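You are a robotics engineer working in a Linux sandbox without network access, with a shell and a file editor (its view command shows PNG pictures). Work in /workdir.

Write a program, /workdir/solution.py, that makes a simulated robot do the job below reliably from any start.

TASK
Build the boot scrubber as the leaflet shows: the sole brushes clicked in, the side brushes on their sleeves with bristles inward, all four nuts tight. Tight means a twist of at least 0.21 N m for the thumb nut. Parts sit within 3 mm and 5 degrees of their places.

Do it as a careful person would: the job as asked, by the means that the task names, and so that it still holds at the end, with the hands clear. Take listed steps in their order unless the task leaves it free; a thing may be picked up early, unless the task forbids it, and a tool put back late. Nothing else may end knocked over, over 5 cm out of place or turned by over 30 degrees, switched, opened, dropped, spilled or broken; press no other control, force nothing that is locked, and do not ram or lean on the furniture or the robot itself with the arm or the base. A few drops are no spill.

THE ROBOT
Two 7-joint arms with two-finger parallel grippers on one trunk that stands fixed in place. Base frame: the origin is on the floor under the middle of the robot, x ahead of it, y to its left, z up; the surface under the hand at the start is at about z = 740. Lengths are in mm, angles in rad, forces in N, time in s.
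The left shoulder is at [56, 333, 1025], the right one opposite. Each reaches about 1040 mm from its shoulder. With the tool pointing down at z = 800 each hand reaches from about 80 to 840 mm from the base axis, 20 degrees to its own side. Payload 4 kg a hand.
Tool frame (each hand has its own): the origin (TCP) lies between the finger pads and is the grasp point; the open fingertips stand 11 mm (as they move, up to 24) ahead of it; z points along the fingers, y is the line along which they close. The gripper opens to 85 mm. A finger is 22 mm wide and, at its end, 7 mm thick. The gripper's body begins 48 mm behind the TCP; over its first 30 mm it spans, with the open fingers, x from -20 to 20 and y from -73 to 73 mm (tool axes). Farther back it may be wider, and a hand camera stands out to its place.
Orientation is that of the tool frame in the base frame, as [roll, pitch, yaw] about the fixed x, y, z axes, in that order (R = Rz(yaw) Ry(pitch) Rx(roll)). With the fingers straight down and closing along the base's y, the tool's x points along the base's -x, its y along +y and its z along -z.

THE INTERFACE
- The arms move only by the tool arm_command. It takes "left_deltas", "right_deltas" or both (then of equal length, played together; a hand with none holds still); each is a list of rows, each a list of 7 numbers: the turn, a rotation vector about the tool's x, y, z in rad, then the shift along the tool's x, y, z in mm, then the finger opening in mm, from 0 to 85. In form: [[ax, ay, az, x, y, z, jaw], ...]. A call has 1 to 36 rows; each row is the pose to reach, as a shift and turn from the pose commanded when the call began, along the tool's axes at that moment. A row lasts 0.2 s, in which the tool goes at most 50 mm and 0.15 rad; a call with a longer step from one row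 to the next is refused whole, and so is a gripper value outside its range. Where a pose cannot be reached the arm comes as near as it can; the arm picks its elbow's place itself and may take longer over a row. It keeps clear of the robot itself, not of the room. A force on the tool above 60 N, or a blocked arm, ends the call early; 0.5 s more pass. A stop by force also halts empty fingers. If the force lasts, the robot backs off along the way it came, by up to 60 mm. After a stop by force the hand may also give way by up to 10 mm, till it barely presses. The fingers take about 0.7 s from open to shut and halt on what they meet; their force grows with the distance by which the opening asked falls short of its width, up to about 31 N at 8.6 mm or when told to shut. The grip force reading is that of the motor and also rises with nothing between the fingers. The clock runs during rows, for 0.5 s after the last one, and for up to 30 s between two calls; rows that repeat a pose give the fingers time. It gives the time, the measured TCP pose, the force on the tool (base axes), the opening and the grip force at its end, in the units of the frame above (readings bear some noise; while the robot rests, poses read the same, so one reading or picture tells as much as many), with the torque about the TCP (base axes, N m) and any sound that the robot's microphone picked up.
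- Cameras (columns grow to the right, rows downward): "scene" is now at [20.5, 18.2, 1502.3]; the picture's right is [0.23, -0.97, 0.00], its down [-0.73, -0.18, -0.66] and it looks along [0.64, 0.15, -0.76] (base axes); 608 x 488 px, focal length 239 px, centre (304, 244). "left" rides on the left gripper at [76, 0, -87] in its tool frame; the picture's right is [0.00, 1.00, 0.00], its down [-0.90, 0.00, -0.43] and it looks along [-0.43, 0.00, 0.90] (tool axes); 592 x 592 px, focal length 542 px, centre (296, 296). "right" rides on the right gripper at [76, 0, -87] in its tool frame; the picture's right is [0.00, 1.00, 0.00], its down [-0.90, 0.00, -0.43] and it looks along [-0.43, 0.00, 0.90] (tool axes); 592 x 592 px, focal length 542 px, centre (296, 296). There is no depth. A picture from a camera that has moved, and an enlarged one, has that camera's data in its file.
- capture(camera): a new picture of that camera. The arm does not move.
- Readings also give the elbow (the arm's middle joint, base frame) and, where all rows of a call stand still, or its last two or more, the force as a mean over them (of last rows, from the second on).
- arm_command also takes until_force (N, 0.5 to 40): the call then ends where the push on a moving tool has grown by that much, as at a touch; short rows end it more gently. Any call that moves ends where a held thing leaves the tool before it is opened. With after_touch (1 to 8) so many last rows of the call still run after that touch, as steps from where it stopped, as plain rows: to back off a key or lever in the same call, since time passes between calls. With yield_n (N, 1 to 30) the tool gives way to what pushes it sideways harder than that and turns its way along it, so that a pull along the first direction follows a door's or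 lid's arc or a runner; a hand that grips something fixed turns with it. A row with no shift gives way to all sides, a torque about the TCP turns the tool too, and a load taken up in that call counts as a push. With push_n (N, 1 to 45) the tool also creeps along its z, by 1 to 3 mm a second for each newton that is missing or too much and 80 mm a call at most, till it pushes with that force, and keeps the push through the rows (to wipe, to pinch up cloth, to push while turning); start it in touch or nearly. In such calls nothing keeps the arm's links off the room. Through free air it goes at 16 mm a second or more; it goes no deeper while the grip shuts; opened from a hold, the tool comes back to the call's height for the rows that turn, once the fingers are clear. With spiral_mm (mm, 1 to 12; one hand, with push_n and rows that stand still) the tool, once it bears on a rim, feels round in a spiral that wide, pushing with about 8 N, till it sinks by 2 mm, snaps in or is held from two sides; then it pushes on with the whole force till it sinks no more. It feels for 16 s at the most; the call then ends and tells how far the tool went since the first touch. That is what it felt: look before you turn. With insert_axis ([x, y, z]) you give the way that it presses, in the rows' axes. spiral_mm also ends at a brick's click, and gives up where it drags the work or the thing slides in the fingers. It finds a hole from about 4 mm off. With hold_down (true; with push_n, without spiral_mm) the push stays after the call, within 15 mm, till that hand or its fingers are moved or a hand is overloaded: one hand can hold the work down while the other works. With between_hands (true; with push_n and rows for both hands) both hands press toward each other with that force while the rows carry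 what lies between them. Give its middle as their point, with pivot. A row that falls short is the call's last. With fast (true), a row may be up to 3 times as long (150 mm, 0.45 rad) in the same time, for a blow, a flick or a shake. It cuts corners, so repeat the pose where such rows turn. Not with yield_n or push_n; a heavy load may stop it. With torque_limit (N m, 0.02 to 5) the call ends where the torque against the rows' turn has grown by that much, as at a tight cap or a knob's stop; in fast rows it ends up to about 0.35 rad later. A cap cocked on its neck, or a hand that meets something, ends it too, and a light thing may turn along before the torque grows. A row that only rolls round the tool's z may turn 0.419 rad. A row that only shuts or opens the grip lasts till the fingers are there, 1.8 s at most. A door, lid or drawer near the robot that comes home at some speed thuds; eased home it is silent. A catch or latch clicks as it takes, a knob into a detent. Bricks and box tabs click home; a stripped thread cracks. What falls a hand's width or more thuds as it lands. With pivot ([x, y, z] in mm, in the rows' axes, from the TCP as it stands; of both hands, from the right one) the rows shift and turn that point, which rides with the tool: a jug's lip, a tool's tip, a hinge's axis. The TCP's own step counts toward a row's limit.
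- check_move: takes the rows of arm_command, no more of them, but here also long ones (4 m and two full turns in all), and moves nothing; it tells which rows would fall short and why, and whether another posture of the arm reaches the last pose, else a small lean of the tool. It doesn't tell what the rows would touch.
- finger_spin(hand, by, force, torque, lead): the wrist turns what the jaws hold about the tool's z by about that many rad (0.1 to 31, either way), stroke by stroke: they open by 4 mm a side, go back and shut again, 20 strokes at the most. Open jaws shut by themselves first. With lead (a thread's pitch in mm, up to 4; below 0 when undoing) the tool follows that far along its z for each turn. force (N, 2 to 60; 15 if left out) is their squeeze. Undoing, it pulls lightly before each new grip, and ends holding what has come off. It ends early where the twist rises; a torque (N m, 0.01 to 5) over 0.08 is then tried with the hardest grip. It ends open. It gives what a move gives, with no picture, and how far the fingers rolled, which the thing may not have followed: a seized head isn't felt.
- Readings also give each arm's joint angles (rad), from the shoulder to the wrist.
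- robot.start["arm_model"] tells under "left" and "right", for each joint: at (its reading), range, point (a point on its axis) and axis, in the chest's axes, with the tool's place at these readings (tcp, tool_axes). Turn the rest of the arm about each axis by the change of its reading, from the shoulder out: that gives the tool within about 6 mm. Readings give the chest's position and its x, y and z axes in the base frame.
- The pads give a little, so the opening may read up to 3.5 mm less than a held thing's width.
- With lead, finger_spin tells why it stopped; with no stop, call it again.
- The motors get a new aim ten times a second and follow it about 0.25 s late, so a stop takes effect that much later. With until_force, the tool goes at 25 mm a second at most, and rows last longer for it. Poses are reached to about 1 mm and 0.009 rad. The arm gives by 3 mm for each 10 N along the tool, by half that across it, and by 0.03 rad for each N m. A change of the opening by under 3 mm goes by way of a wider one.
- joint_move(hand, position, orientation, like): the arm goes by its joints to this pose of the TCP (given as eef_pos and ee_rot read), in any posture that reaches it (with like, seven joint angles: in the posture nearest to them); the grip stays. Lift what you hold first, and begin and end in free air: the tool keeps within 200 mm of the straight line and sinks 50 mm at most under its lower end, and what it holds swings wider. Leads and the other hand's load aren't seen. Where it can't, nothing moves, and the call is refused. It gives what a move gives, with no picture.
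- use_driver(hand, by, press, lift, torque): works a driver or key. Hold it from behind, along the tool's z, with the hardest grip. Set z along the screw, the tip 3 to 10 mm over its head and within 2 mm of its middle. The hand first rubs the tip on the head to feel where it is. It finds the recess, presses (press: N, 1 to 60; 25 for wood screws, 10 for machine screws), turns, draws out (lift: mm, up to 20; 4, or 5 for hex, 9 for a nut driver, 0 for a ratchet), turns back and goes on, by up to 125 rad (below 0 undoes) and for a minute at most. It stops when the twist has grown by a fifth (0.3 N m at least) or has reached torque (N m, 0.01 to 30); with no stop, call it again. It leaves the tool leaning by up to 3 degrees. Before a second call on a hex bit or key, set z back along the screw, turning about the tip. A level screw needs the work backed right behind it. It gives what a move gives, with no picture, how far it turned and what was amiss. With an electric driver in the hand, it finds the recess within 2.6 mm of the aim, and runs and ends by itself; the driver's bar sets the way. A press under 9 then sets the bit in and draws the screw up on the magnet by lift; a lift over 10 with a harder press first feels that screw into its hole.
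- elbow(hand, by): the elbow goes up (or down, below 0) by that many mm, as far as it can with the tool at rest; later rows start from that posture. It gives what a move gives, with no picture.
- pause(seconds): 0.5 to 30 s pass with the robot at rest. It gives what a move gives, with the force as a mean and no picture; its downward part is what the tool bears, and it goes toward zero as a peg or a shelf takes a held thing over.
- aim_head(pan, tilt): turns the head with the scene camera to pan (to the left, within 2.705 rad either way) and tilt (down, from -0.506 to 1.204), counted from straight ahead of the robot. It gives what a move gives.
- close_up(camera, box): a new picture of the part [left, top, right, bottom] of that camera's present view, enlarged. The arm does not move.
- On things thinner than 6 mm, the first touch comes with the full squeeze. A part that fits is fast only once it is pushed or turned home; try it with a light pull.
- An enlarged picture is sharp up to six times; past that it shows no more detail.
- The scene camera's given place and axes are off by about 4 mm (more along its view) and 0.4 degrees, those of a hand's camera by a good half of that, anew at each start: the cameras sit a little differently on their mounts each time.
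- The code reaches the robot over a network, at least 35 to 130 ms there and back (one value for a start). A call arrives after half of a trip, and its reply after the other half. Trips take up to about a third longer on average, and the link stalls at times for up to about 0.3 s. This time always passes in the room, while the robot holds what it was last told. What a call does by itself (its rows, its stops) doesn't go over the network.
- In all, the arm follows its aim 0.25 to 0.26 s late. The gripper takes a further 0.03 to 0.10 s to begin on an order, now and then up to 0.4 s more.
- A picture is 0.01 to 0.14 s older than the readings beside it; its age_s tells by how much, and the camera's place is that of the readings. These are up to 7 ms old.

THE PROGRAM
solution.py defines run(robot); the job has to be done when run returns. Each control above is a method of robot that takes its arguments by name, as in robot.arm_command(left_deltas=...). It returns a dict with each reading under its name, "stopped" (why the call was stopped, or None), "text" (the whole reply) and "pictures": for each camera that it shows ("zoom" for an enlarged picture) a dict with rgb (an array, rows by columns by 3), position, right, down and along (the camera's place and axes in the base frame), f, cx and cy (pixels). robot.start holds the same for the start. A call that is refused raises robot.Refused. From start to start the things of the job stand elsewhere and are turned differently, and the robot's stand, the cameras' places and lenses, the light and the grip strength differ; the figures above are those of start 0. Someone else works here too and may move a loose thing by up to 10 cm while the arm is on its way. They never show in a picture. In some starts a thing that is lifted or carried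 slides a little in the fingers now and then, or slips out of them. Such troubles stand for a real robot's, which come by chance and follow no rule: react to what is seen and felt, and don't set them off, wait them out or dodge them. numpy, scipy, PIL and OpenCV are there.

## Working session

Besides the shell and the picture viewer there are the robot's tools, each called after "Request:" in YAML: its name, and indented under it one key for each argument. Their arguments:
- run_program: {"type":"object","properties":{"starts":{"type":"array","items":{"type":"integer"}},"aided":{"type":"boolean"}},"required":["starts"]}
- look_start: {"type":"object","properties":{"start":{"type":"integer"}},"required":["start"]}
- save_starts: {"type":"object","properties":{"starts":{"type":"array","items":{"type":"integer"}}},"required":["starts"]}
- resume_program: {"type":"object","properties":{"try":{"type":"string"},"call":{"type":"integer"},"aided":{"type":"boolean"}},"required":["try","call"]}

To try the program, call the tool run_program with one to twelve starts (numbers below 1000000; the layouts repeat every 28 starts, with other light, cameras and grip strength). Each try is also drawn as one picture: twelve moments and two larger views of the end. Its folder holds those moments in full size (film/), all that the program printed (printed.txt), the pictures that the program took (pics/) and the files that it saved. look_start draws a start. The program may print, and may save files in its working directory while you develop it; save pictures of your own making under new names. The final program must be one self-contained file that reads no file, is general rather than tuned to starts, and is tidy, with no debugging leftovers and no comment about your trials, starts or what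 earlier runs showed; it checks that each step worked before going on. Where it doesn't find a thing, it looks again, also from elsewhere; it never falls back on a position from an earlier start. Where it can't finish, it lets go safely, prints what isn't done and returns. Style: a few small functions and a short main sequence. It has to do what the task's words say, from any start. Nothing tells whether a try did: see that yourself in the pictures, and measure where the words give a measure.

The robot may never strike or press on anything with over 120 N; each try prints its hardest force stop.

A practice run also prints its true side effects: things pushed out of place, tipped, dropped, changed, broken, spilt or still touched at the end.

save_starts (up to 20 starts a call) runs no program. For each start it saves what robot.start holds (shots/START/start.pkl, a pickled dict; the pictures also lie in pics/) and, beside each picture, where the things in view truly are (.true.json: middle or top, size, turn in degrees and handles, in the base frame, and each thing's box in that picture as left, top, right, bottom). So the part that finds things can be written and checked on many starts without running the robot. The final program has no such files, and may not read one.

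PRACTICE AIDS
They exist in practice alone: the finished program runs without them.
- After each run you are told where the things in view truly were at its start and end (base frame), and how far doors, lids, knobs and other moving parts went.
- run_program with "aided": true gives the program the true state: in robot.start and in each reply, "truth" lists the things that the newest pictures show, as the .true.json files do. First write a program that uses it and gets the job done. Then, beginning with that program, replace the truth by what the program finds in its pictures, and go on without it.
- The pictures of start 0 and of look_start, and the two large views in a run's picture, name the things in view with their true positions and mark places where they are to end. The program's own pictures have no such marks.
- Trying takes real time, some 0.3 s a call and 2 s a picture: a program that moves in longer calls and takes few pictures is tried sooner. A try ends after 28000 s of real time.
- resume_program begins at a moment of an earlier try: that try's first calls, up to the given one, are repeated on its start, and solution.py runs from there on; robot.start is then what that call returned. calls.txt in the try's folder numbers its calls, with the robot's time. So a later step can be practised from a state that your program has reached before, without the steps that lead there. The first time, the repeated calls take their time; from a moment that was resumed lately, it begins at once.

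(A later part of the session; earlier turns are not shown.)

```bash
cd /workdir && cat dev/mk.sh && wc -l dev/p*.py && cat dev/p1_geom.py dev/p2_things.py dev/p3_vision.py
```

```text
#!/bin/sh
# mk.sh [extra files]  -> solution.py
cd /workdir/dev && cat p1_geom.py p2_things.py p3_vision.py p4_arm.py p5_plan.py p6_job.py "$@" > ../solution.py && python -m py_compile ../solution.py && wc -l ../solution.py
  102 dev/p1_geom.py
  147 dev/p2_things.py
  247 dev/p3_vision.py
  194 dev/p4_arm.py
  286 dev/p5_plan.py
  281 dev/p6_job.py
 1257 total
"""Builds the boot scrubber: sole brushes, sleeves, side brushes, thumb nuts. Lengths in mm, angles in rad."""
from contextlib import suppress
from copy import copy
from dataclasses import dataclass, field, replace
from itertools import islice, product

import cv2
import numpy as np
from scipy.optimize import least_squares
from scipy.spatial import KDTree
from scipy.spatial.transform import Rotation

PI = np.pi
TABLE = 740.0
WORK_AREA = ((230, -720), (1050, 720))
UPPER_ARM, FOREARM, HAND = 420.9, 314.4, 309.5
HOME_JOINTS = [-0.74, 0.4, 0.0, 1.7, 0.0, 1.05, 0.0]
NUT_TORQUE, THREAD_PITCH = 0.3, 1.25


class Trouble(Exception):
    """A step did not work out."""


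# ---------------------------------------------------------------- geometry

def frame(shift=(0, 0, 0), turn=(0, 0, 0)):
    pose = np.eye(4)
    pose[:3, :3] = cv2.Rodrigues(np.array(turn, float))[0]
    pose[:3, 3] = shift
    return pose


def flat(x, y, z, yaw=0.0):
    return frame((x, y, z), (0, 0, yaw))


def apply(pose, points):
    return np.asarray(points, float) @ pose[:3, :3].T + pose[:3, 3]


def raised(pose, height):
    return flat(0, 0, height) @ pose


def distance(pose, other):
    return np.linalg.norm(pose[:3, 3] - other[:3, 3])


def unit(vector):
    return vector / (np.linalg.norm(vector) + 1e-9)


def wrap(angle):
    return (angle + PI) % (2 * PI) - PI


def tool_pose(point, heading, lean=(0, 0)):
    """Fingers down, the camera looking toward the heading, then leaned about the tool's x and y."""
    return flat(*point, heading) @ np.diag([-1.0, 1, -1, 1]) @ frame(turn=(*lean, 0))


def heading_and_lean(pose):
    """The inverse of tool_pose."""
    up = -pose[:3, 2]
    swing = unit(np.cross([0, 0, 1], up)) * np.arccos(np.clip(up[2], -1, 1))
    level = frame(turn=-swing) @ pose
    return np.arctan2(-level[0, 1], level[1, 1]), (level[:3, :3].T @ swing)[:2]


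def fingertip(opening):
    """How far the fingertips stand ahead of the TCP."""
    return np.sqrt(57.15 ** 2 - (opening / 2 - 5.2) ** 2) - 32.6


def prism(outline, low, high):
    """A convex solid, given as points round its foot and its top."""
    return np.array([[*point, z] for z in (low, high) for point in outline], float)


def box(length, width, low, high, x=0, y=0):
    corners = np.array([[1, 1], [-1, 1], [-1, -1], [1, -1], [1, 1]]) * [length / 2, width / 2] + [x, y]
    sides = [np.linspace(a, b, int(np.linalg.norm(b - a) / 9) + 1, endpoint=False)
             for a, b in zip(corners, corners[1:])]
    return prism(np.vstack(sides), low, high)


def cylinder(diameter, low, high, x=0, y=0):
    angles = np.linspace(0, 2 * PI, 36, endpoint=False)
    return prism(np.c_[np.cos(angles), np.sin(angles)] * diameter / 2 + [x, y], low, high)


def grown(solid, margin):
    middle, half = solid.mean(0), np.ptp(solid, axis=0) / 2 + 1e-6
    return middle + (solid - middle) * np.maximum(1 + margin / half, 0)


def filled(solid):
    """Points all through a solid."""
    middle, size = solid.mean(0), np.ptp(solid, axis=0)
    layers = product(np.linspace(1, 0.2, int(min(size[:2]) / 20) + 1), np.linspace(-1, 1, int(size[2] / 14) + 2))
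    return np.vstack([middle + (solid[:len(solid) // 2] - middle) * [across, across, up] for across, up in layers])


# ---------------------------------------------------------------- the things

@dataclass(eq=False)
class Hold:
    """A way to grip a thing."""
    cost: float
    tool: np.ndarray    # in the thing's frame
    width: float
    opening: float
    plain: bool         # fit for putting the thing into its place


@dataclass(eq=False)
class Kind:
    name: str
    body: np.ndarray
    colour: str
    marks: list = field(default_factory=list)      # (points, colour) that tell it from other things
    faces: list = field(default_factory=list)      # (outline on its top or foot, colour within, colour without)
    bristles: list = field(default_factory=list)
    bulk: list = field(default_factory=list)       # further solids to keep clear of
    rests: list = field(default_factory=lambda: [np.eye(4)])    # ways to lie on the table, the most useful first
    twins: list = field(default_factory=lambda: [np.eye(4)])    # turns that leave it as it is
    holds: list = field(default_factory=list)
    entry: float = 0                               # height over its seat at which it first meets its place
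    let_go: float = 0                              # height over its seat at which it is let go

    def __post_init__(self):
        self.cloud = np.vstack([filled(solid) for solid in (self.body, *self.bristles, *self.bulk)])
        self.footprint = self.cloud[np.unique((self.cloud / 12).round(), axis=0, return_index=True)[1]]
        self.size = np.ptp(self.body, axis=0).max()
        self.grain = np.clip(self.size / 30, 3.5, 8)
        self.holds.sort(key=lambda hold: hold.cost)

    def holds_for(self, rank):
        """The holds in which it can be put down in that rest."""
        def suits(tool):
            return tool[2, 2] < -0.5 and abs(tool[2, 1]) < 0.65

        return [hold for hold in self.holds if any(suits(self.rests[rank] @ twin @ hold.tool) for twin in self.twins)]

    def marks_seen(self, pose, toward):
        """The marks, as far as the body does not hide them from an eye in that direction."""
        ray = np.arange(4, 100, 4)[:, None, None] * (toward @ pose[:3, :3]) - self.body.mean(0)
        seen = [(points[(abs(points + ray) > np.ptp(self.body, axis=0) / 2 - 2.5).any(2).all(0)], colour)
                for points, colour in self.marks]
        return [(points, colour) for points, colour in seen if len(points) > 9]

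    def turns(self, rest, step):
        """The rest, turned on the table in every way that makes a difference."""
        def same(yaw):
            return any(abs(rest @ twin - flat(0, 0, 0, yaw) @ rest)[:3, :3].max() < 0.01 for twin in self.twins)

        period = next(yaw for yaw in (PI / 8, PI, 2 * PI) if same(yaw))
        return [flat(0, 0, 0, yaw) @ rest for yaw in (np.arange(0, period, step) if period > 1 else [0])]


@dataclass(eq=False)
class Thing:
    kind: Kind
    pose: np.ndarray

    @property
    def cloud(self):
        return apply(self.pose, self.kind.cloud)

    @property
    def solids(self):
        return [apply(self.pose, solid) for solid in (self.kind.body, *self.kind.bristles)]

    @property
    def middle(self):
        return apply(self.pose, self.kind.body.mean(0))

    def gap(self, other):
        return np.linalg.norm(self.middle - other.middle)


def holes(diameter, height, colour, spots=((0, 0),)):
    return [(cylinder(diameter, z, z, *spot), "any", colour) for z in (0, height) for spot in spots]


def holds(width, heights, pitches=(0,), headings=(0,), shifts=(0,), rolls=(0,), rest=None):
    """Grips with the fingertips at those heights over the table, and so far from the middle toward the camera."""
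    found = []
    for height, heading, shift, pitch, roll in product(heights, headings, shifts, np.radians(pitches), np.radians(rolls)):
        opening = width * np.cos(roll) + 45 * abs(np.sin(roll)) + 13
        lowest = 3 + 11 * abs(np.sin(pitch)) + (opening / 2 + 7) * abs(np.sin(roll))
        tool = (flat(0, 0, 0, heading) @ frame((-shift, 0, max(height, lowest)), (roll, 0, 0))
                @ tool_pose((0, 0, 0), 0, (0, pitch)) @ frame((0, 0, -fingertip(width))))
        cost = 5 * abs(pitch) + 10 * abs(roll) + abs(shift) / 20 + abs(height - heights[0]) / 3
        plain = rest is None and pitch == roll == 0 and shift >= 0 and height == heights[0]
        found.append(Hold(cost, tool if rest is None else np.linalg.inv(rest) @ tool, width, opening, plain))
    return found


HALF_TURN = [np.eye(4), flat(0, 0, 0, PI)]
ALL_ROUND = [flat(0, 0, 0, yaw) for yaw in np.arange(16) * PI / 8]
LEANS = dict(pitches=(0, 12, 24, 36, 48), rolls=(0, -8, 8, -16, 16, -24, 24), shifts=(0, -25, 25))
FALLEN = dict(pitches=(0, 24, 45), rolls=(0, -16, 16, -30, 30), headings=(0, PI), shifts=(0, -25, 25, -40))
POSTS = list(product((-92, 92), (-66, 66)))

PLATE = Kind("plate", box(240, 210, 0, 7), "green", twins=HALF_TURN,
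             bulk=[box(130, 174, 9, 15)] + [cylinder(8, 9, 119, x, y) for x, y in POSTS])
FRAME = Kind("frame", box(127, 39, 9, 15), "green", twins=HALF_TURN, holds=holds(39, [11], (0, 12, 24)))
BOARD = Kind("peg board", box(246, 68, 0, 6), "wood", twins=HALF_TURN, bulk=[box(195, 8, 8, 24)])
# The leaflet is known by its dark picture of the scrubber from above.
LEAFLET = Kind("leaflet", box(118, 103, 0, 0, 128, 64.5), "ink", bulk=[box(420, 297, -15, 0, 0, 148)],
               marks=[(np.vstack([box(36, 1, 0, 0, 128, y) for y in (48, 81)]), "green"),
                      (np.vstack([box(1, 70, 0, 0, x, 64.5) for x in (83, 173)]), "wood")],
               rests=[frame(turn=(1.1, 0, 0))])

# A part that has fallen over is righted by way of its second rest: on its end or edge.
SOLE_RESTS = [np.eye(4), frame((-22, 0, 62.4), (0, 1.728, 0)), frame((0, 22.3, 18.3), (1.693, 0, 0)), frame((0, 0, 45), (PI, 0, 0))]
SOLE = Kind("sole brush", box(119.5, 31.7, 0.3, 19.7), "wood", bristles=[box(110, 25, 20, 45)], entry=7,
            marks=[(box(96, 12, 32, 38), "dark"), (box(96, 16, 0, 2), "wood")], rests=SOLE_RESTS, twins=HALF_TURN,
            holds=holds(32, (10, 15), **LEANS) + holds(32, (24, 32), **FALLEN, rest=SOLE_RESTS[3])
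            + holds(45, (12, 18), **FALLEN, rest=frame((0, 22.5, 16), (PI / 2, 0, 0))))

SLEEVE_RESTS = [np.eye(4), frame((-25, 0, 10), (0, PI / 2, 0))]
SLEEVE = Kind("sleeve", cylinder(19.9, 0.4, 49.6), "red", faces=holes(9.4, 49, "red"), entry=110, let_go=9.5,
              rests=SLEEVE_RESTS, twins=ALL_ROUND + [frame((0, 0, 50), (0, PI, 0)) @ twin for twin in ALL_ROUND],
              holds=holds(20, [36], (0, 15, 30)) + holds(20, (30, 22), (45, 55, -45, -55))
              + holds(20, (4, 8, 12), (0, 15, 30), shifts=(0, -15, 15), rest=SLEEVE_RESTS[1])
              + holds(50, (4, 10), headings=[PI / 2], rest=SLEEVE_RESTS[1]))

SIDE_RESTS = [np.eye(4), frame((-22, 0, 95), (0, PI / 2, 0)), frame((0, 22, 28), (PI / 2, 0, 0)), frame((0, -22, 28), (-PI / 2, 0, 0))]
SIDE = Kind("side brush", box(190, 28, 0, 44, y=-14), "wood", bristles=[box(108, 28, 6, 38, y=14)], entry=60,
            marks=[(box(90, 2, 10, 34, y=23), "ink"), (box(180, 18, 44, 44, y=-14), "wood")],
            faces=[(box(190, 28, 44, 44, y=-14), "wood", "any"), *holes(10, 44, "wood", ((-66, -14), (66, -14)))],
            rests=SIDE_RESTS, twins=[np.eye(4), frame((0, 0, 44), (0, PI, 0))],
            holds=holds(56, (22, 30), headings=(0, PI), **LEANS) + holds(44, (12, 20), **FALLEN, rest=SIDE_RESTS[2])
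            + holds(44, (34, 42), **FALLEN, rest=SIDE_RESTS[3]))

NUT_RESTS = [np.eye(4), frame((-10, 0, 15), (0, PI / 2, 0)), frame((0, 0, 16), (PI, 0, 0))]
NUT = Kind("nut", cylinder(29.4, 4.5, 15.8), "yellow", bulk=[cylinder(16, 0, 4.5)], entry=16, let_go=7.5,
           faces=[(cylinder(29.2, 16, 16), "yellow", "any"), (cylinder(16, 0, 0), "yellow", "any"), *holes(9, 16, "yellow")],
           rests=NUT_RESTS, twins=ALL_ROUND,
           holds=holds(30, (4, 9, 12), (0, 6, 12, 24)) + holds(30, [4], (36, 45), shifts=[4])
           + holds(30, (3, 7), (0, 12, 24), rest=NUT_RESTS[2]) + holds(30, [3], (36, 45), shifts=[4], rest=NUT_RESTS[2]))

# Where the parts belong, in the plate's frame and in the leaflet's order.
PLACES = ([Thing(SOLE, flat(0, y, 9)) for y in (-66, 0, 66)] + [Thing(SLEEVE, flat(x, y, 9)) for x, y in POSTS]
          + [Thing(SIDE, flat(78 * side, 0, 59, side * PI / 2)) for side in (-1, 1)]
          + [Thing(NUT, flat(x, y, 103)) for x, y in POSTS])


# ---------------------------------------------------------------- seeing

def camera_pose(picture):
    pose = np.eye(4)
    pose[:3] = np.column_stack([picture[key] for key in ("right", "down", "along", "position")])
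    return pose


class View:
    """A white-balanced picture, sorted into colours, with its camera."""

    def __init__(self, picture, pose):
        self.pose, self.f = pose, picture["f"]
        self.centre = np.array([picture["cx"], picture["cy"]]) - 0.5
        pixels = picture["rgb"][::4, ::4].reshape(-1, 3).astype(float)
        greys = pixels[np.ptp(pixels, axis=1) <= 0.3 * pixels.max(1)]
        white = np.median(greys[greys.sum(1) >= np.percentile(greys.sum(1), 70)], axis=0)
        self.rgb = (picture["rgb"] / (white + 1)).astype(np.float32)
        hue, saturation, value = cv2.split(cv2.cvtColor(cv2.GaussianBlur(self.rgb, (0, 0), 0.7), cv2.COLOR_RGB2HSV))
        warm = (hue > 15) & (hue < 62) & (saturation > 0.3) & (value > 0.2)
        tuft_gap = np.ones([int(3 * self.f / max(pose[2, 3] - TABLE, 150)) * 2 + 1] * 2, np.uint8)
        self.colours = {
            "any": value >= 0,
            "dark": cv2.morphologyEx(np.uint8(value < 0.3), cv2.MORPH_CLOSE, tuft_gap) > 0,
            "pale": (saturation < 0.2) & (value > 0.55),
            "ink": (saturation > 0.22) | (value < 0.4),
            "green": (hue > 85) & (hue < 168) & (saturation > 0.13) & (value > 0.08) & (value < 0.8),
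            "red": ((hue < 14) | (hue > 345)) & (saturation > 0.4) & (value > 0.15),
            "wood": warm,
            "yellow": warm & (hue + 30 * saturation > 55.5),
        }
        self.hidden = np.zeros(value.shape, np.uint8)

    def project(self, points):
        local = (points - self.pose[:3, 3]) @ self.pose[:3, :3]
        return self.centre + self.f * local[..., :2] / np.maximum(local[..., 2:], 20)

    def read(self, mask, points, beyond=False):
        """The mask's value where the points show."""
        column, row = np.moveaxis(np.floor(self.project(points) + 0.5).astype(int), -1, 0)
        within = (column >= 0) & (row >= 0) & (column < mask.shape[1]) & (row < mask.shape[0])
        return np.where(within, mask[row * within, column * within], beyond)

    def shade(self, mask, solids):
        for solid in solids:
            cv2.fillConvexPoly(mask, cv2.convexHull(self.project(solid).round().astype(np.int32)), 1)
        return mask


def sample(image, pixels):
    return cv2.remap(image.astype(np.float32), pixels.astype(np.float32), None, cv2.INTER_LINEAR)


def silhouette(view, solid):
    """Points of a solid along its outline in the picture, and the outline's outward normals there."""
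    pixels = view.project(solid)
    start = cv2.convexHull(pixels.astype(np.float32), returnPoints=False)[:, 0]
    end = np.roll(start, -1)
    steps = pixels[end] - pixels[start]
    lengths = np.linalg.norm(steps, axis=1) + 1e-9
    ends = np.cumsum(lengths)
    along = np.linspace(0, ends[-1], int(np.clip(ends[-1] / 5, 30, 300)), endpoint=False)
    side = np.searchsorted(ends, along, "right")
    share = ((ends[side] - along) / lengths[side])[:, None]
    return share * solid[start[side]] + (1 - share) * solid[end[side]], (steps / lengths[:, None])[side, ::-1] * [1, -1]


def find_edges(view, pixels, normals, within, without, reach):
    """For each pixel, how far along its normal one colour gives way to the other (NaN if nowhere near)."""
    offsets = np.arange(-reach - 4, reach + 4.1, 0.5)
    lines = pixels[:, None] + offsets[:, None] * normals[:, None]
    inner, outer = sample(within, lines), sample(without, lines)
    rgb = sum(sample(view.rgb, lines + aside * normals[:, None, ::-1] * [1, -1]) for aside in (-1, 0, 1)) / 3
    strength = (np.linalg.norm(rgb[:, 9:-7] - rgb[:, 7:-9], axis=2) * np.exp(-0.5 * (offsets[8:-8] / (reach + 1)) ** 2)
                * np.minimum(inner[:, 3:-13], inner[:, 1:-15]) * np.minimum(outer[:, 13:-3], outer[:, 15:-1]))
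    best = strength.argmax(1) + 8
    slopes = np.diff(rgb[np.arange(len(pixels))[:, None], best[:, None] + np.arange(-4, 5)], axis=1)
    weights = np.maximum((slopes * slopes[:, 2:6].sum(1, keepdims=True)).sum(2), 0) ** 2 + 1e-15
    found = offsets[best] + weights @ np.arange(-1.75, 2, 0.5) / weights.sum(1)
    return np.where(strength.max(1) > 0.025, found, np.nan)


def match_outline(view, kind, pose, reach):
    """The kind's outline points that should show, with their normals and the pixels of the edges near them."""
    colours, matches = view.colours, []
    reach = int(2 + reach * view.f / distance(pose, view.pose))
    covered = view.shade(view.hidden.copy(), Thing(kind, pose).solids[1:])
    rim = colours["wood" if kind is NUT else kind.colour]
    outlines = [(kind.body, rim, np.where(rim, 0.25, 1 - 0.4 * colours["dark"]), covered)]
    for face, within, without in kind.faces:
        if unit(view.pose[:3, 3] - apply(pose, face.mean(0))) @ pose[:3, 2] * (1 if face[0, 2] else -1) > 0.4:
            outlines.append((face, colours[within], colours[without], view.hidden))
    for solid, within, without, hidden in outlines:
        points, normals = silhouette(view, apply(pose, solid))
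        pixels = view.project(points)
        pixels += find_edges(view, pixels, normals, within, without, reach)[:, None] * normals
        matches.append(np.c_[apply(np.linalg.inv(pose), points), normals, pixels][view.read(hidden, points, 1) == 0])
    return np.vstack(matches)


def misses(view, pose, matches):
    """In pixels, how far each outline point lies from its edge; large where it has none."""
    gaps = ((view.project(apply(pose, matches[:, :3])) - matches[:, 5:]) * matches[:, 3:5]).sum(1)
    return np.nan_to_num(gaps, nan=50)


def fit_outline(views, kind, place, spread, reach):
    """Finds the numbers, each about 0 give or take its spread, for which the pose place(numbers, view) fits.

    Also returns the share of the outline that bears them out in the worst view (of four or more, the second worst).
    """
    def gaps(scaled):
        return [misses(view, place(scaled * spread, view), found) for view, found in zip(views, matches)]

    def residuals(scaled):
        miss = np.concatenate(gaps(scaled)) / (0.6 + near)
        return np.r_[(0.6 + near) * np.sign(miss) * np.sqrt(np.log1p(miss ** 2)), scaled]

    best = np.zeros(len(spread))
    for near in reach * np.array([1, 0.6, 0.3, 0.12, 0.05]):
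        matches = [match_outline(view, kind, place(best * spread, view), near) for view in views]
        best = least_squares(residuals, best, x_scale="jac", max_nfev=12).x
    hits = [abs(gap) < 1 + 0.4 * view.f / distance(place(best * spread, view), view.pose)
            for view, gap in zip(views, gaps(best))]
    return best * spread, sorted(hit.sum() / max(len(hit), 12) for hit in hits)[len(hits) // 4]


def refine(views, thing, reach, rise=0.01, tilt=1e-5):
    """The better pose of a thing that may be about so much off sideways, upward and in tilt, and how well that fits."""
    def place(numbers, _=None):
        return frame(thing.middle + numbers[:3], numbers[3:]) @ flat(*-thing.middle) @ thing.pose

    numbers, support = fit_outline(views, thing.kind, place, np.array([reach, reach, rise, tilt, tilt, reach / 50]), reach)
    return place(numbers), support


def candidates(views, kind, turns, middles):
    """Poses, each one of the turns about one of the middles, at which the kind's colours show; the likeliest first."""
    def share(colour, points, beyond=False):
        return np.mean([view.read(mask[colour], points, beyond) for view, mask in zip(views, masks)], axis=(0, -1))

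    masks = [dict(colours, own=colours[kind.colour] | (colours["dark"] | colours["wood"]) & bool(kind.bristles),
                  new=colours[kind.colour] & (view.hidden == 0)) for view in views for colours in [view.colours]]
    toward = unit(sum(unit(view.pose[:3, 3] - middles.mean(0)) for view in views))
    middles, centre, ranked = middles[share("own", middles[:, None]) > 0.7], kind.body.mean(0), []
    middles = middles[share("new", middles[:, None] + grown(kind.body, -2)[::8] - centre) > 0] if len(views) > 1 else middles
    for turn in turns:
        spots, score = middles - apply(turn, centre), np.ones(len(middles))
        for points, colour in [*kind.marks_seen(turn, toward), (grown(kind.body, -kind.grain), "own")]:
            score = score * share(colour, spots[:, None] + apply(turn, points[::len(points) // 24 + 1]))
            spots, score = spots[score > 0.5], score[score > 0.5]
        alone = 1 - share("own", spots[:, None] + apply(turn, grown(kind.body, kind.grain)), True)
        ranks = score ** 2 * alone * np.minimum(4 * share("new", spots[:, None] + apply(turn, grown(kind.body, -2))), 1)
        ranked += [(rank, spot, turn) for rank, spot in zip(ranks, spots) if rank > 0.12]
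    ranked.sort(key=lambda entry: -entry[0])
    return np.array([flat(*spot) @ turn for _, spot, turn in ranked[:20000]]).reshape(-1, 4, 4)


def fits(views, kind, poses, tries, **slack):
    """(support, thing) for the first so many of the poses that differ, each refined."""
    found, marks = [], np.c_[kind.body[::len(kind.body) // 4], np.ones(4)].T
    while len(poses) and len(found) < tries:
        pose, support = refine(views, Thing(kind, poses[0]), np.clip(kind.size / 7, 8, 16), **slack)
        in_sight = np.mean([view.read(view.hidden, apply(pose, kind.body), 1) == 0 for view in views])
        found.append((support * min(in_sight / 0.45, 1), Thing(kind, pose)))
        taken = views[0].shade(np.zeros_like(views[0].hidden), [apply(pose, kind.body)] * int(support > 0.85))
        unlike = np.min([abs((poses - poses[0] @ twin) @ marks).max(axis=(1, 2)) for twin in kind.twins], axis=0)
        poses = poses[(unlike > 12 + kind.size / 12) & (views[0].read(taken, (poses @ marks.mean(1))[:, :3]) == 0)]
    return found


def detect(view, kind, area, count, rise, expected=()):
    """Up to so many things of a kind on the table within the area (two corners), the surest first."""
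    ranked = [(support + 0.02, thing) for pose in expected for support, thing in fits([view], kind, pose[None], 1, rise=rise)]
    for rank, rest in enumerate(kind.rests):
        level = TABLE + apply(rest, kind.body.mean(0))[2]
        grid = np.mgrid[area[0][0]:area[1][0]:kind.grain, area[0][1]:area[1][1]:kind.grain, level:level + 1].reshape(3, -1).T
        poses = candidates([view], kind, kind.turns(rest, 0.2 if kind.size < 60 else 0.09), grid)
        doubt = (0.12 if kind.bristles else 0.04) * (rank > 0)
        ranked += [(support - doubt, thing) for support, thing in fits([view], kind, poses, count + 4, rise=rise)]
    found, taken = [], view.hidden.copy()
    for support, thing in sorted(ranked, key=lambda fit: -fit[0]):
        if support > 0.62 and not view.read(taken, thing.middle, 1):
            found.append(thing)
            view.shade(taken, thing.solids[:1])
    return found[:count]


def detect_stray(views, kind, spot, obstacles):
    """A thing of this kind near the spot that lies on anything and in any way, or None."""
    def could_lie_so(thing):
        height = thing.cloud[:, 2].min() - TABLE
        return -5 < min(height, others.query(thing.cloud)[0].min()) < 10 and others.query(thing.middle)[0] > 6

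    others = KDTree(obstacles)
    grid = np.mgrid[-200:200:kind.grain, -200:200:kind.grain, 8:135:6].reshape(3, -1).T + [*spot[:2], TABLE]
    grid = grid[others.query(grid, distance_upper_bound=7)[0] > 7]
    rests = [frame(turn=(0, pitch, 0)) @ frame(turn=(roll, 0, 0))
             for pitch in np.radians(np.arange(-80, 81, 20) if kind.bristles else [0])
             for roll in np.arange(0, 2 * PI, PI / 4 if kind.bristles else PI / 8)]
    poses = candidates(views, kind, [flat(0, 0, 0, yaw) @ rest for yaw in np.arange(0, PI, 0.15) for rest in rests], grid)
    ranked = sorted(fits(views, kind, poses, 16, rise=8, tilt=0.3), key=lambda fit: -fit[0])
    return next((thing for support, thing in ranked if support > 0.62 and could_lie_so(thing)), None)


def table_extent(view, points):
    """Two corners of the stretch of table on which the points lie, carried on to its sides."""
    extent = np.array([points.min(0), points.max(0)])[:, :2]
    for corner, step in zip(extent, (-10, 10)):
        line = np.c_[extent[0, 0] + np.arange(100, 450, 10), np.zeros(35), np.full(35, TABLE)]
        while view.read(view.colours["pale"], line + [0, corner[1] + 3 * step, 0]).mean() > 0.3:
            corner[1] += step
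    return extent


def table_view(robot, correction):
    """One sharp picture of the whole table, pieced together from close-ups of the scene camera."""
    whole, scale = robot.capture(camera="scene")["pictures"]["scene"], 2.6
    mosaic = {key: whole[key] * scale for key in ("f", "cx", "cy")}
    mosaic["rgb"] = cv2.resize(whole["rgb"], None, fx=scale, fy=scale, interpolation=cv2.INTER_CUBIC)
    view = View(whole, camera_pose(whole) @ correction)
    for y in (420, -420, 0):
        corners = view.project(np.array([(x, y + side, z) for x, z in ((270, TABLE), (980, 850)) for side in (-280, 280)]))
        corners = corners.clip(0, whole["rgb"].shape[1::-1])
        part = robot.close_up(camera="scene", box=[*map(int, corners.min(0)), *map(int, corners.max(0))])["pictures"]["zoom"]
        zoom = mosaic["f"] / part["f"]
        shift = [mosaic[key] - 0.5 - zoom * (part[key] - 0.5) for key in ("cx", "cy")]
        cv2.warpAffine(part["rgb"], np.c_[np.eye(2) * zoom, shift], mosaic["rgb"].shape[1::-1], mosaic["rgb"],
                       borderMode=cv2.BORDER_TRANSPARENT)
    return View(mosaic, view.pose)


def calibrate(views, plate, plate_slack, mount_slack):
    """The plate's pose and the correction to the camera's mount with which the pictures agree."""
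    def moved(numbers):
        return plate.pose @ flat(*numbers[:2], 0, numbers[2])

    def place(numbers, view):
        return view.pose @ frame(numbers[3:6], numbers[6:]) @ np.linalg.inv(view.pose) @ moved(numbers)

    spread = np.r_[plate_slack * np.array([1, 1, 0.005]), mount_slack * np.array([.5, .5, 1, .001, .001, .001])]
    numbers, support = fit_outline(views, plate.kind, place, spread, 15)
    if support < 0.5:
        raise Trouble("the plate is not where it was")
    return moved(numbers), np.linalg.inv(frame(numbers[3:6], numbers[6:]))
```

```bash
cd /workdir && cat dev/p4_arm.py dev/p5_plan.py
```

```text
# ---------------------------------------------------------------- arms

def hand_boxes(opening):
    """Corners of boxes round half of the hand (y > 0), in the tool's frame: finger, knuckle, body, cameras."""
    tip, y = fingertip(opening), opening / 2
    return np.array([[(-11, y, tip - 6), (11, y + 7, tip)], [(-11, y, tip - 37), (11, y + 13, tip - 6)],
                     [(-20, y, tip - 48), (20, y + 28, tip - 37)], [(-20, 14, -48), (20, y + 28, tip - 48)],
                     [(-20, 0, -78), (20, 73, -48)], [(-46, 0, -350), (46, 46, -78)],
                     [(37, 0, -112), (80, 17, -84)], [(30, 0, -190), (86, 46, -145)]])


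def hand_solids(opening):
    return [np.array(list(product(*corners.T))) * [1, side, 1] for corners in hand_boxes(opening) for side in (1, -1)]


def clearance(tool, opening, points):
    """How near the hand comes to the points (30 at most)."""
    local = (points - tool[:3, 3]) @ tool[:3, :3]
    local[:, 1] = abs(local[:, 1])
    local = local[(abs(local[:, 0] - 20) < 96) & (local[:, 1] < 103) & (local[:, 2] < 55), None]
    low, high = hand_boxes(opening).transpose(1, 0, 2)
    return np.linalg.norm(local - local.clip(low, high), axis=2).min(initial=30)


def backed(tool):
    """The tool drawn back along its fingers, to where its camera looks at what it is to grip."""
    return tool @ frame((0, 0, -130))


class Arm:
    def __init__(self, job, side):
        self.job, self.robot, self.side = job, job.robot, side
        self.sign = 1 if side == "left" else -1
        self.shoulder = np.array([60, 330 * self.sign, 1025])
        self.reply = self.robot.start
        self.mount = np.linalg.inv(self.pose) @ camera_pose(self.reply["pictures"][side])
        self.jaw, self.parked, self.calibrated = 85, False, False
        self.held, self.hold = None, None    # the Thing is posed in the tool's frame
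        self.heard = ""

    def read(self, name):
        return self.reply[f"{self.side}_{name}"]

    @property
    def pose(self):
        return frame(self.read("eef_pos"), Rotation.from_euler("xyz", self.read("ee_rot")).as_rotvec())

    def call(self, control, **arguments):
        """Returns why the call was stopped, or None."""
        try:
            self.reply = getattr(self.robot, control)(**arguments)
        except self.robot.Refused as refusal:
            raise Trouble(f"{control} was refused: {refusal}") from refusal
        self.heard += "".join(line for line in self.reply["text"].splitlines() if line.startswith("heard"))
        if self.held:
            self.job.last_handled = self.pose[:3, 3]
            if self.read("width") < 8 or "left the tool" in self.reply["text"]:
                name, self.held = self.held.kind.name, None
                raise Trouble(f"a {name} slipped from the fingers")
        return self.reply["stopped"]

    def play(self, rows, **options):
        self.parked = False
        rows = [[*map(float, row), float(self.jaw)] for row in rows]
        return self.call("arm_command", **{f"{self.side}_deltas": rows}, **options)

    def grip(self, opening):
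        self.jaw, self.held = opening, None
        self.play([np.zeros(6)])

    def seize(self, kind, hold):
        self.grip(0)
        if not hold.width - 3.5 < self.read("width") < hold.opening - 7:
            raise Trouble(f"the fingers missed a {kind.name}")

    def posture(self, pose):
        """Shoulder-to-wrist distance, the arm's bearing, and the wrist's bend and roll with the elbow up."""
        to_wrist = apply(pose, (0, 0, -HAND)) - self.shoulder
        span, along = np.linalg.norm(to_wrist), unit(to_wrist)
        run = np.clip((UPPER_ARM ** 2 - FOREARM ** 2 + span ** 2) / (2 * span), 0, UPPER_ARM)
        elbow = run * along + np.sqrt(UPPER_ARM ** 2 - run ** 2) * unit([0, 0, 1] - along[2] * along)
        forearm = unit(to_wrist - elbow) @ pose[:3, :3]
        return span, np.arctan2(along[1], along[0]), np.arccos(forearm[2]), np.arctan2(-forearm[1], forearm[0])

    def strain(self, pose):
        """A cost of the pose for this arm, infinite beyond its reach and near the trunk or the other shoulder."""
        span, _, bend, roll = self.posture(pose)
        x, y, _ = apply(pose, (0, 0, -HAND)) - self.shoulder * [1, -1, 1]
        if 280 < span < 724 and 0.2 < bend < 1.95 and abs(roll) < 2.8 and x > 90 and np.hypot(x, y) > 290:
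            return max(span - 680, 0) / 40 + 10 * max(0.45 - bend, 0) + span / 2000 + (roll / 2.8) ** 4 + abs(roll) / 20
        return np.inf

    def facing(self, point):
        """The heading that leaves the last joint in the middle of its range."""
        return np.arctan2(*(point - self.shoulder)[1::-1]) + PI

    def line(self, target, step):
        """Poses along a straight line to the target, turning the way that the last joint allows."""
        start = self.pose
        (heading0, lean0), (heading1, lean1) = heading_and_lean(start), heading_and_lean(target)
        _, bearing, _, roll = self.posture(target)
        expected = bearing - self.posture(start)[1] - roll + self.sign * self.read("joint angles")[6]
        turn = wrap(heading1 - heading0)
        if abs(turn) > 0.3 or distance(start, target) > 100:
            turn = expected + wrap(turn - expected)
        shift = target[:3, 3] - start[:3, 3]
        count = int(max(np.linalg.norm(shift) / step, np.hypot(turn, np.linalg.norm(lean1 - lean0)) / 0.13)) + 1
        return [tool_pose(start[:3, 3] + t * shift, heading0 + t * turn, lean0 + t * (lean1 - lean0))
                for t in np.arange(1, count + 1) / count]

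    def follow(self, poses, **options):
        """Returns why the move was stopped, or None."""
        base = self.pose
        for first in range(0, len(poses), 36):
            deltas = [np.linalg.inv(base) @ pose for pose in poses[first:first + 36]]
            if self.play([[*cv2.Rodrigues(d[:3, :3])[0].ravel(), *d[:3, 3]] for d in deltas], **options):
                return self.reply["stopped"]
            base = base @ deltas[-1]
        return None

    def feel(self, target, speed, force, **options):
        """Moves at so many mm a second till it meets something; tells whether it did."""
        return bool(self.follow(self.line(target, speed / 5), until_force=force, **options))

    def move(self, target, step=40.0, adjust=lambda pose: pose):
        stopped = self.follow([adjust(pose) for pose in self.line(target, step)])
        self.call("pause", seconds=0.5)
        if stopped or distance(self.pose, adjust(target)) > 20:
            raise Trouble(f"the {self.side} arm did not arrive: {stopped}")

    def settle(self, target, slack=0.6):
        for _ in range(4):
            if np.linalg.norm((self.pose - target)[:3, 3] * [1, 1, 0.4]) > slack:
                self.move(target, 15)

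    def lifted(self, pose):
        """The pose, raised where need be till the hand and its load pass over all that is on the table."""
        points = np.vstack([*hand_solids(self.jaw), *(self.held.solids if self.held else [])])
        return raised(pose, max(self.job.headroom - apply(pose, points)[:, 2].min(), 0))

    def rise(self):
        if distance(self.pose, self.lifted(self.pose)) > 3:
            self.move(self.lifted(self.pose), 20)

    def handy(self, pose):
        """The pose with the fingers hung straight under the wrist, drawn in to where the hand can turn freely."""
        out = (apply(pose, (0, 0, -HAND)) - self.shoulder)[:2]
        x, y = self.shoulder[:2] + unit(out) * np.clip(np.linalg.norm(out), 330, 640)
        return tool_pose((min(x, self.job.fence), y, pose[2, 3]), heading_and_lean(pose)[0])

    def travel(self, target):
        """Goes over the things on the table, by way of handy poses if the straight way won't do."""
        self.rise()
        way = [self.lifted(pose) for pose in [self.pose, *self.line(target, 40)]]
        if any(pose[0, 3] > self.job.fence + 5 or self.strain(pose) == np.inf for pose in way):
            for pose in (self.pose, target):
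                self.move(self.handy(pose), adjust=self.lifted)
        self.move(target, adjust=self.lifted)

    def park(self):
        """Out of the scene camera's view and the other arm's way, with the elbow up."""
        home = tool_pose((400, 640 * self.sign, 1000), PI + 0.74 * self.sign)
        if self.parked:
            return
        self.call("pause", seconds=0.5)
        here = self.pose
        try:
            self.travel(tool_pose((min(here[0, 3], 480), here[1, 3], max(here[2, 3], 980)), heading_and_lean(here)[0]))
            self.travel(home)
        except Trouble:
            self.rise()
        if not self.held and abs(np.array(self.read("joint angles")) - HOME_JOINTS).max() > 0.6:
            self.call("joint_move", hand=self.side, position=home[:3, 3].tolist(), like=HOME_JOINTS,
                      orientation=Rotation.from_matrix(home[:3, :3]).as_euler("xyz").tolist())
        self.parked = True

    def look(self):
        view = View(self.robot.capture(camera=self.side)["pictures"][self.side], self.pose @ self.mount)
        view.shade(view.hidden, [apply(self.pose, grown(solid, 0.7)) for solid in hand_solids(self.read("width"))[:8]])
        view.colours["dark"] &= view.hidden == 0
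        return view

    def viewpoint(self, point, heading, far, aside=0.0, pitch=0.0):
        """The pose nearest to the wishes from which the hand's camera has the point in view, or None."""
        found, obstacles = [], self.job.obstacles()
        for turn, tilt, roll in product((0, -0.4, 0.4, -0.9, 0.9), np.arange(0, 1, 0.22), (0, -0.25, 0.25, -0.5, 0.5)):
            tool = tool_pose((0, 0, 0), heading + turn, (roll, tilt))
            tool[:3, 3] = point - apply(tool @ self.mount, (aside, -0.15 * far, far))
            if tool[2, 3] > self.job.headroom + 20 and self.strain(tool) < 1.6:
                found.append((abs(turn) + abs(tilt - pitch) + 1.5 * abs(roll), tool))
        found.sort(key=lambda entry: entry[0])
        return next((tool for _, tool in found if clearance(tool, 85, obstacles) > 25), None)


# ---------------------------------------------------------------- the table and what is on it

class Job:
    def __init__(self, robot):
        self.robot = robot
        self.arms = [Arm(self, "left"), Arm(self, "right")]
        self.head_correction = np.eye(4)
        self.plate, self.extent, self.clutter, self.surveyed = None, None, None, False
        self.fixtures, self.loose, self.refuted = [], [], []
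        self.filled, self.tight = [], []
        self.last_handled, self.doubt, self.dice = None, 0, np.random.default_rng(0)

    def whim(self, count=None):
        """An addition to a cost, so that a choice which led to trouble isn't made over and over."""
        return self.doubt * self.dice.random(count)

    def at(self, place, height=0.0):
        return Thing(place.kind, raised(self.plate.pose @ place.pose, height))

    def open_places(self, kind=None):
        return [place for place in PLACES if place not in self.filled and kind in (None, place.kind)]

    @property
    def built(self):
        """The plate, with what is on it counted as hiding its outline."""
        return Thing(replace(PLATE, bristles=[solid for place in self.filled for solid in place.solids]), self.plate.pose)

    @property
    def things(self):
        return [self.plate, *self.fixtures, *self.loose, *map(self.at, self.filled)]

    @property
    def headroom(self):
        """The height over which a hand passes the posts and all parts."""
        return max([TABLE + 119] + [thing.solids[0][:, 2].max() for thing in self.loose]) + 15

    @property
    def fence(self):
        """The x up to which a hand may turn freely in front of the leaflet."""
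        tall = [thing.cloud[thing.cloud[:, 2] > TABLE + 124, 0].min() for thing in self.fixtures if thing.kind is LEAFLET]
        return min(tall, default=np.inf) - 110

    def obstacles(self, *but):
        return np.vstack([thing.cloud for thing in self.things if thing not in but])

    def over_plate(self, thing):
        return (abs(apply(np.linalg.inv(self.plate.pose), thing.middle)) < PLATE.body.max(0))[:2].all()

    def use(self, arm):
        for other in self.arms:
            if other is not arm:
                other.park()
        return arm


def find_plate(job):
    """Finds the plate with the scene camera, and returns that view."""
    for pan in (0, 0.25, -0.25):
        job.robot.aim_head(pan=pan, tilt=0.95)
        view = table_view(job.robot, job.head_correction)
        for plate in detect(view, job.built.kind if job.plate else PLATE, WORK_AREA, 1, rise=1.0):
            turned = job.plate and plate.pose[:2, 0] @ job.plate.pose[:2, 0] < 0
            job.plate = Thing(PLATE, raised(plate.pose @ HALF_TURN[bool(turned)], TABLE - plate.pose[2, 3]))
            return view
    raise Trouble("the plate is not to be seen")


def survey(job):
    """Parks the arms and finds everything anew with the scene camera."""
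    for arm in job.arms:
        arm.park()
    view = find_plate(job)
    if all(arm.calibrated and not arm.held for arm in job.arms):
        measure_plate(job)
        correction = calibrate([view], job.built, 0.001, 2)[1]
        job.head_correction, view.pose = job.head_correction @ correction, view.pose @ correction
    job.fixtures = detect(view, LEAFLET, WORK_AREA, 1, rise=0.1) + detect(view, BOARD, WORK_AREA, 1, rise=0.1)
    job.loose = []
    find_parts(job, view)
    if job.extent is None:
        job.extent = table_extent(view, job.obstacles())
    grid = np.mgrid[job.extent[0, 0]:job.extent[1, 0]:8, job.extent[0, 1]:job.extent[1, 1]:8, TABLE:TABLE + 1].reshape(3, -1).T
    known = view.shade(np.zeros_like(view.hidden), [grown(thing.cloud, 12) for thing in job.things])
    job.clutter = grid[view.read(known | view.colours["pale"], grid) == 0]
    job.surveyed = True


def find_parts(job, view):
    """Adds the parts that lie on the table, but not those drawn on the leaflet. Only sleeves stand on the board."""
    view.shade(view.hidden, [apply(thing.pose, LEAFLET.bulk[0]) for thing in job.fixtures if thing.kind is LEAFLET]
               + [thing.solids[0] for thing in (job.plate, *map(job.at, job.filled))])
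    for kind in (SLEEVE, SIDE, SOLE, NUT):
        missing = len(job.open_places(kind)) - sum(arm.held.kind is kind for arm in job.arms if arm.held)
        refuted = [thing for thing in job.refuted if thing.kind is kind]
        found = detect(view, kind, WORK_AREA, missing + len(refuted), rise=0.1) if missing else []
        found = [thing for thing in found if all(thing.gap(other) > 12 for other in refuted)][:missing]
        view.shade(view.hidden, [solid for thing in found + job.fixtures for solid in thing.solids])
        job.loose += found


def views_of(job, arm, point, wishes):
    """Pictures of a point, each wished as a turn of the hand, a distance, a shift aside and a pitch."""
    views = []
    for turn, far, aside, pitch in wishes:
        tool = arm.viewpoint(point, arm.facing(point) + turn, far, aside, pitch)
        if tool is not None:
            job.use(arm).travel(tool)
            views.append(arm.look())
    return views


def search(job, kind):
    """Looks the table over with the hand cameras, from where a part was last handled, till one of this kind turns up."""
    low, high = job.extent + [[70, 130], [-200, -130]]
    spots = [np.array([x, y, TABLE]) for y in np.linspace(low[1], high[1], 5) for x in np.linspace(low[0], high[0], 2)]
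    first = job.plate.middle if job.last_handled is None else np.r_[job.last_handled[:2], TABLE]
    alike = [thing for thing in job.things if thing.kind.colour == kind.colour or thing.kind is LEAFLET]
    for spot in sorted([first, job.plate.middle, *spots], key=lambda spot: np.linalg.norm(spot - first)):
        views = views_of(job, job.arms[int(spot[1] < 0)], spot, [(turn, 400, 0, 0.1) for turn in (-2.2, -0.8, 0.8, 2.2)])
        for view in views:
            view.shade(view.hidden, [thing.solids[0] for thing in alike])
        if views and (stray := detect_stray(views, kind, spot, job.obstacles())):
            return job.loose.append(stray)
    raise Trouble(f"no {kind.name} is to be found")


def plate_views(job, arm, wishes):
    views = views_of(job, arm, job.plate.middle, wishes)
    if len(views) < len(wishes) * 0.6:
        raise Trouble(f"the {arm.side} hand can't get a view of the plate")
    return views


def calibrate_hand(job, arm):
    views = plate_views(job, arm, [(-2.2, 400, 70, 0), (-1.4, 300, -50, 0.4), (-0.4, 420, -90, 0),
                                   (0.4, 300, 50, 0.2), (1.4, 400, 90, 0.5), (2.2, 310, -50, 0)])
    job.plate.pose, correction = calibrate(views, job.plate, 10, 1)
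    arm.mount, arm.calibrated = arm.mount @ correction, True


def measure_plate(job):
    """Measures where the plate is, and notes parts that have slid from the fingers into their places."""
    views = plate_views(job, job.arms[int(job.plate.middle[1] < 0)], [(-1.2, 380, 0, 0.2), (1.2, 380, 0, 0.2)])
    pose, support = refine(views, job.built, reach=15)
    if support < 0.5:
        raise Trouble("the plate is not where it was")
    job.plate.pose = pose
    for place in [place for first in job.open_places()[:1] for place in job.open_places(first.kind)]:
        if any(seated(job, place, view) for view in views) and (place.kind is not SOLE or press_home(job, place)):
            job.filled.append(place)


def seated(job, place, view):
    """The part in that place as the picture shows it, or None. A nut may be anywhere on its thread."""
    play = NUT.let_go / 2 * (place.kind is NUT)
    expected, view = job.at(place, play), copy(view)
    view.hidden = view.shade(view.hidden.copy(), [apply(job.plate.pose, cylinder(9, 59, 119, x, y))
                                                  for x, y in POSTS if place.kind is SLEEVE])
    pose, support = refine([view], expected, reach=3, rise=2 + play)
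    return Thing(place.kind, pose) if support > 0.6 and distance(pose, expected.pose) < 4.5 + play else None


def check_plate(job, view):
    """Makes sure that the plate has not been moved. One picture corrects its pose only in part."""
    pose, support = refine([view], job.built, reach=3)
    if support < 0.5 or abs(apply(pose, PLATE.body) - job.plate.solids[0]).max() > 2.5:
        raise Trouble("the plate is not where it was")
    job.plate.pose[:2, 3] += (pose - job.plate.pose)[:2, 3] / 5


# ---------------------------------------------------------------- planning

@dataclass
class Grip:
    cost: float
    arm: Arm
    hold: Hold
    twin: np.ndarray

    def tool(self, thing):
        return thing.pose @ self.twin @ self.hold.tool


def best_grip(arm, thing, hold, obstacles, picking, least_room=3.0):
    """The cheapest turn in which the arm can take up (or put down) the thing in this hold, or None."""
    reachable, own = [], thing.cloud
    for twin in thing.kind.twins:
        tool = thing.pose @ twin @ hold.tool
        if tool[2, 2] < -0.5 and abs(tool[2, 1]) < 0.72:
            poses = [tool, raised(tool, TABLE + 134 - own[:, 2].min()), backed(tool)][:2 + picking]
            reachable.append((max(map(arm.strain, poses)) + 4 * abs(tool[2, 1]), twin, poses))
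    best = None
    for strain, twin, poses in sorted(reachable, key=lambda entry: entry[0]):
        if strain == np.inf or best and best.cost < strain + 0.1:
            break
        lowest = apply(poses[0], np.vstack(hand_solids(hold.opening)))[:, 2].min()
        if lowest > max(own[:, 2].min() - 15, TABLE + 1.5) and clearance(poses[0], hold.opening, own) > 1:
            room = min(clearance(pose, hold.opening, obstacles) for pose in poses)
            cost = strain + 8 / max(room, 1) - 8 / 30 + arm.job.whim()
            if room > least_room and not (best and best.cost < cost):
                best = Grip(cost, arm, hold, twin)
    return best


def direct_plan(job, thing, place, obstacles):
    """The cheapest (cost, grip to take up, grip to put down) with the fingers straight down, or None."""
    best = None
    for hold, arm in product([hold for hold in thing.kind.holds if hold.plain], job.arms):
        if thing.pose[2, 2] < 0.9999 or best and best[0] < hold.cost + 0.8:
            break
        pick = best_grip(arm, thing, hold, obstacles, True)
        put = pick and best_grip(arm, job.at(place, place.kind.let_go), hold, obstacles, False)
        if put and (not best or hold.cost + pick.cost + put.cost < best[0]):
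            best = (hold.cost + pick.cost + put.cost, pick, put)
    return best


def free_spots(job, thing, rest, obstacles):
    """Poses on the table with room for the thing to rest so, the roomiest and handiest first."""
    (low, high), near, found = job.extent, KDTree(np.vstack([obstacles, job.clutter])[:, :2]), []
    grid = np.mgrid[low[0]:min(high[0], job.fence + 30, 740):25, low[1]:high[1]:25].reshape(2, -1).T
    for turn in thing.kind.turns(rest, PI / 6):
        points = grid[:, None] + apply(turn, thing.kind.footprint)[:, :2]
        room = near.query(points, distance_upper_bound=80)[0].min(1).clip(1, 80) * ((points > low) & (points < high)).all(axis=(1, 2))
        cost = 300 / (room + 1) + np.hypot(grid[:, 0] - 560, grid[:, 1] - thing.middle[1] / 2) / 200 + job.whim(len(grid))
        found += [(cost[k], flat(*grid[k], TABLE) @ turn) for k in np.flatnonzero(room > 24)]
    return [Thing(thing.kind, pose) for _, pose in sorted(found, key=lambda entry: entry[0])[:400]]


def find_spot(job, thing, picks, obstacles, places=(), keep_free=()):
    """The best (pick, spot, grip there) to put a thing down so that it can go on from there, or None.

    picks(holds) gives the grips to choose from. From its first rest it must get to one of the places, if any are given.
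    """
    kind = thing.kind
    for rank, rest in enumerate(kind.rests):
        holds_here = kind.holds_for(rank)
        better = kind.holds_for(min(rank - 1, 1)) if rank else [hold for hold in holds_here if hold.plain]
        onward = list(product([hold for hold in holds_here if hold in better][:8], job.arms))
        grips = picks(holds_here)
        for pick, spot in product(grips, free_spots(job, thing, rest, np.vstack([obstacles, *keep_free])) if grips else ()):
            put = best_grip(pick.arm, spot, pick.hold, obstacles, False)
            if put and any(best_grip(arm, spot, hold, obstacles, True) for hold, arm in onward):
                if rank or not places or any(direct_plan(job, spot, place, obstacles) for place in places):
                    return pick, spot, put
    return None


def relay_plan(job, thing, **wishes):
    """A grip that takes the thing up in any hold, a better spot for it and the grip there, or None."""
    def picks(holds_here):
        grips = (best_grip(arm, thing, hold, obstacles, True, 1.5) for hold, arm in product(holds_here, job.arms))
        return sorted(islice(filter(None, grips), 8), key=lambda grip: grip.cost + grip.hold.cost)

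    obstacles = job.obstacles(thing)
    return find_spot(job, thing, picks, obstacles, **wishes)


def plate_strain(job, pose):
    """The cost of the open place that is hardest to reach, were the plate there."""
    def strain(place):
        over = raised(pose @ place.pose @ place.kind.holds[0].tool, 134 - place.pose[2, 3])[:3, 3]
        return min(arm.strain(tool_pose(over, arm.facing(over))) for arm in job.arms)

    return max(strain(place) for place in PLACES if place not in (job.tight if place.kind is NUT else job.filled))


def pull_plan(job):
    """The best shift that brings the plate within reach, and the parts that are in its way."""
    def in_way(thing):
        gaps = [(abs(apply(np.linalg.inv(flat(*share * shift) @ job.plate.pose), thing.cloud))[:, :2] - PLATE.body.max(0)[:2]).max(1).min()
                for share in np.linspace(0, 1, 5)]
        return min(gaps) < min(gaps[0] - 1, 14)

    plans = []
    for shift in np.mgrid[-240:1:16, -240:241:16, :1].reshape(3, -1).T:
        end = Thing(PLATE, flat(*shift) @ job.plate.pose)
        strain, outline = plate_strain(job, end.pose), end.solids[0][:, :2]
        if strain < np.inf and ((outline > job.extent[0]) & (outline < job.extent[1])).all() and not any(map(in_way, job.fixtures)):
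            things = list(filter(in_way, job.loose))
            plans.append((np.linalg.norm(shift) / 60 + strain + len(things), flat(*shift), things))
    if not plans:
        raise Trouble("the plate can't be brought within reach")
    return min(plans, key=lambda plan: plan[0])[1:]
```

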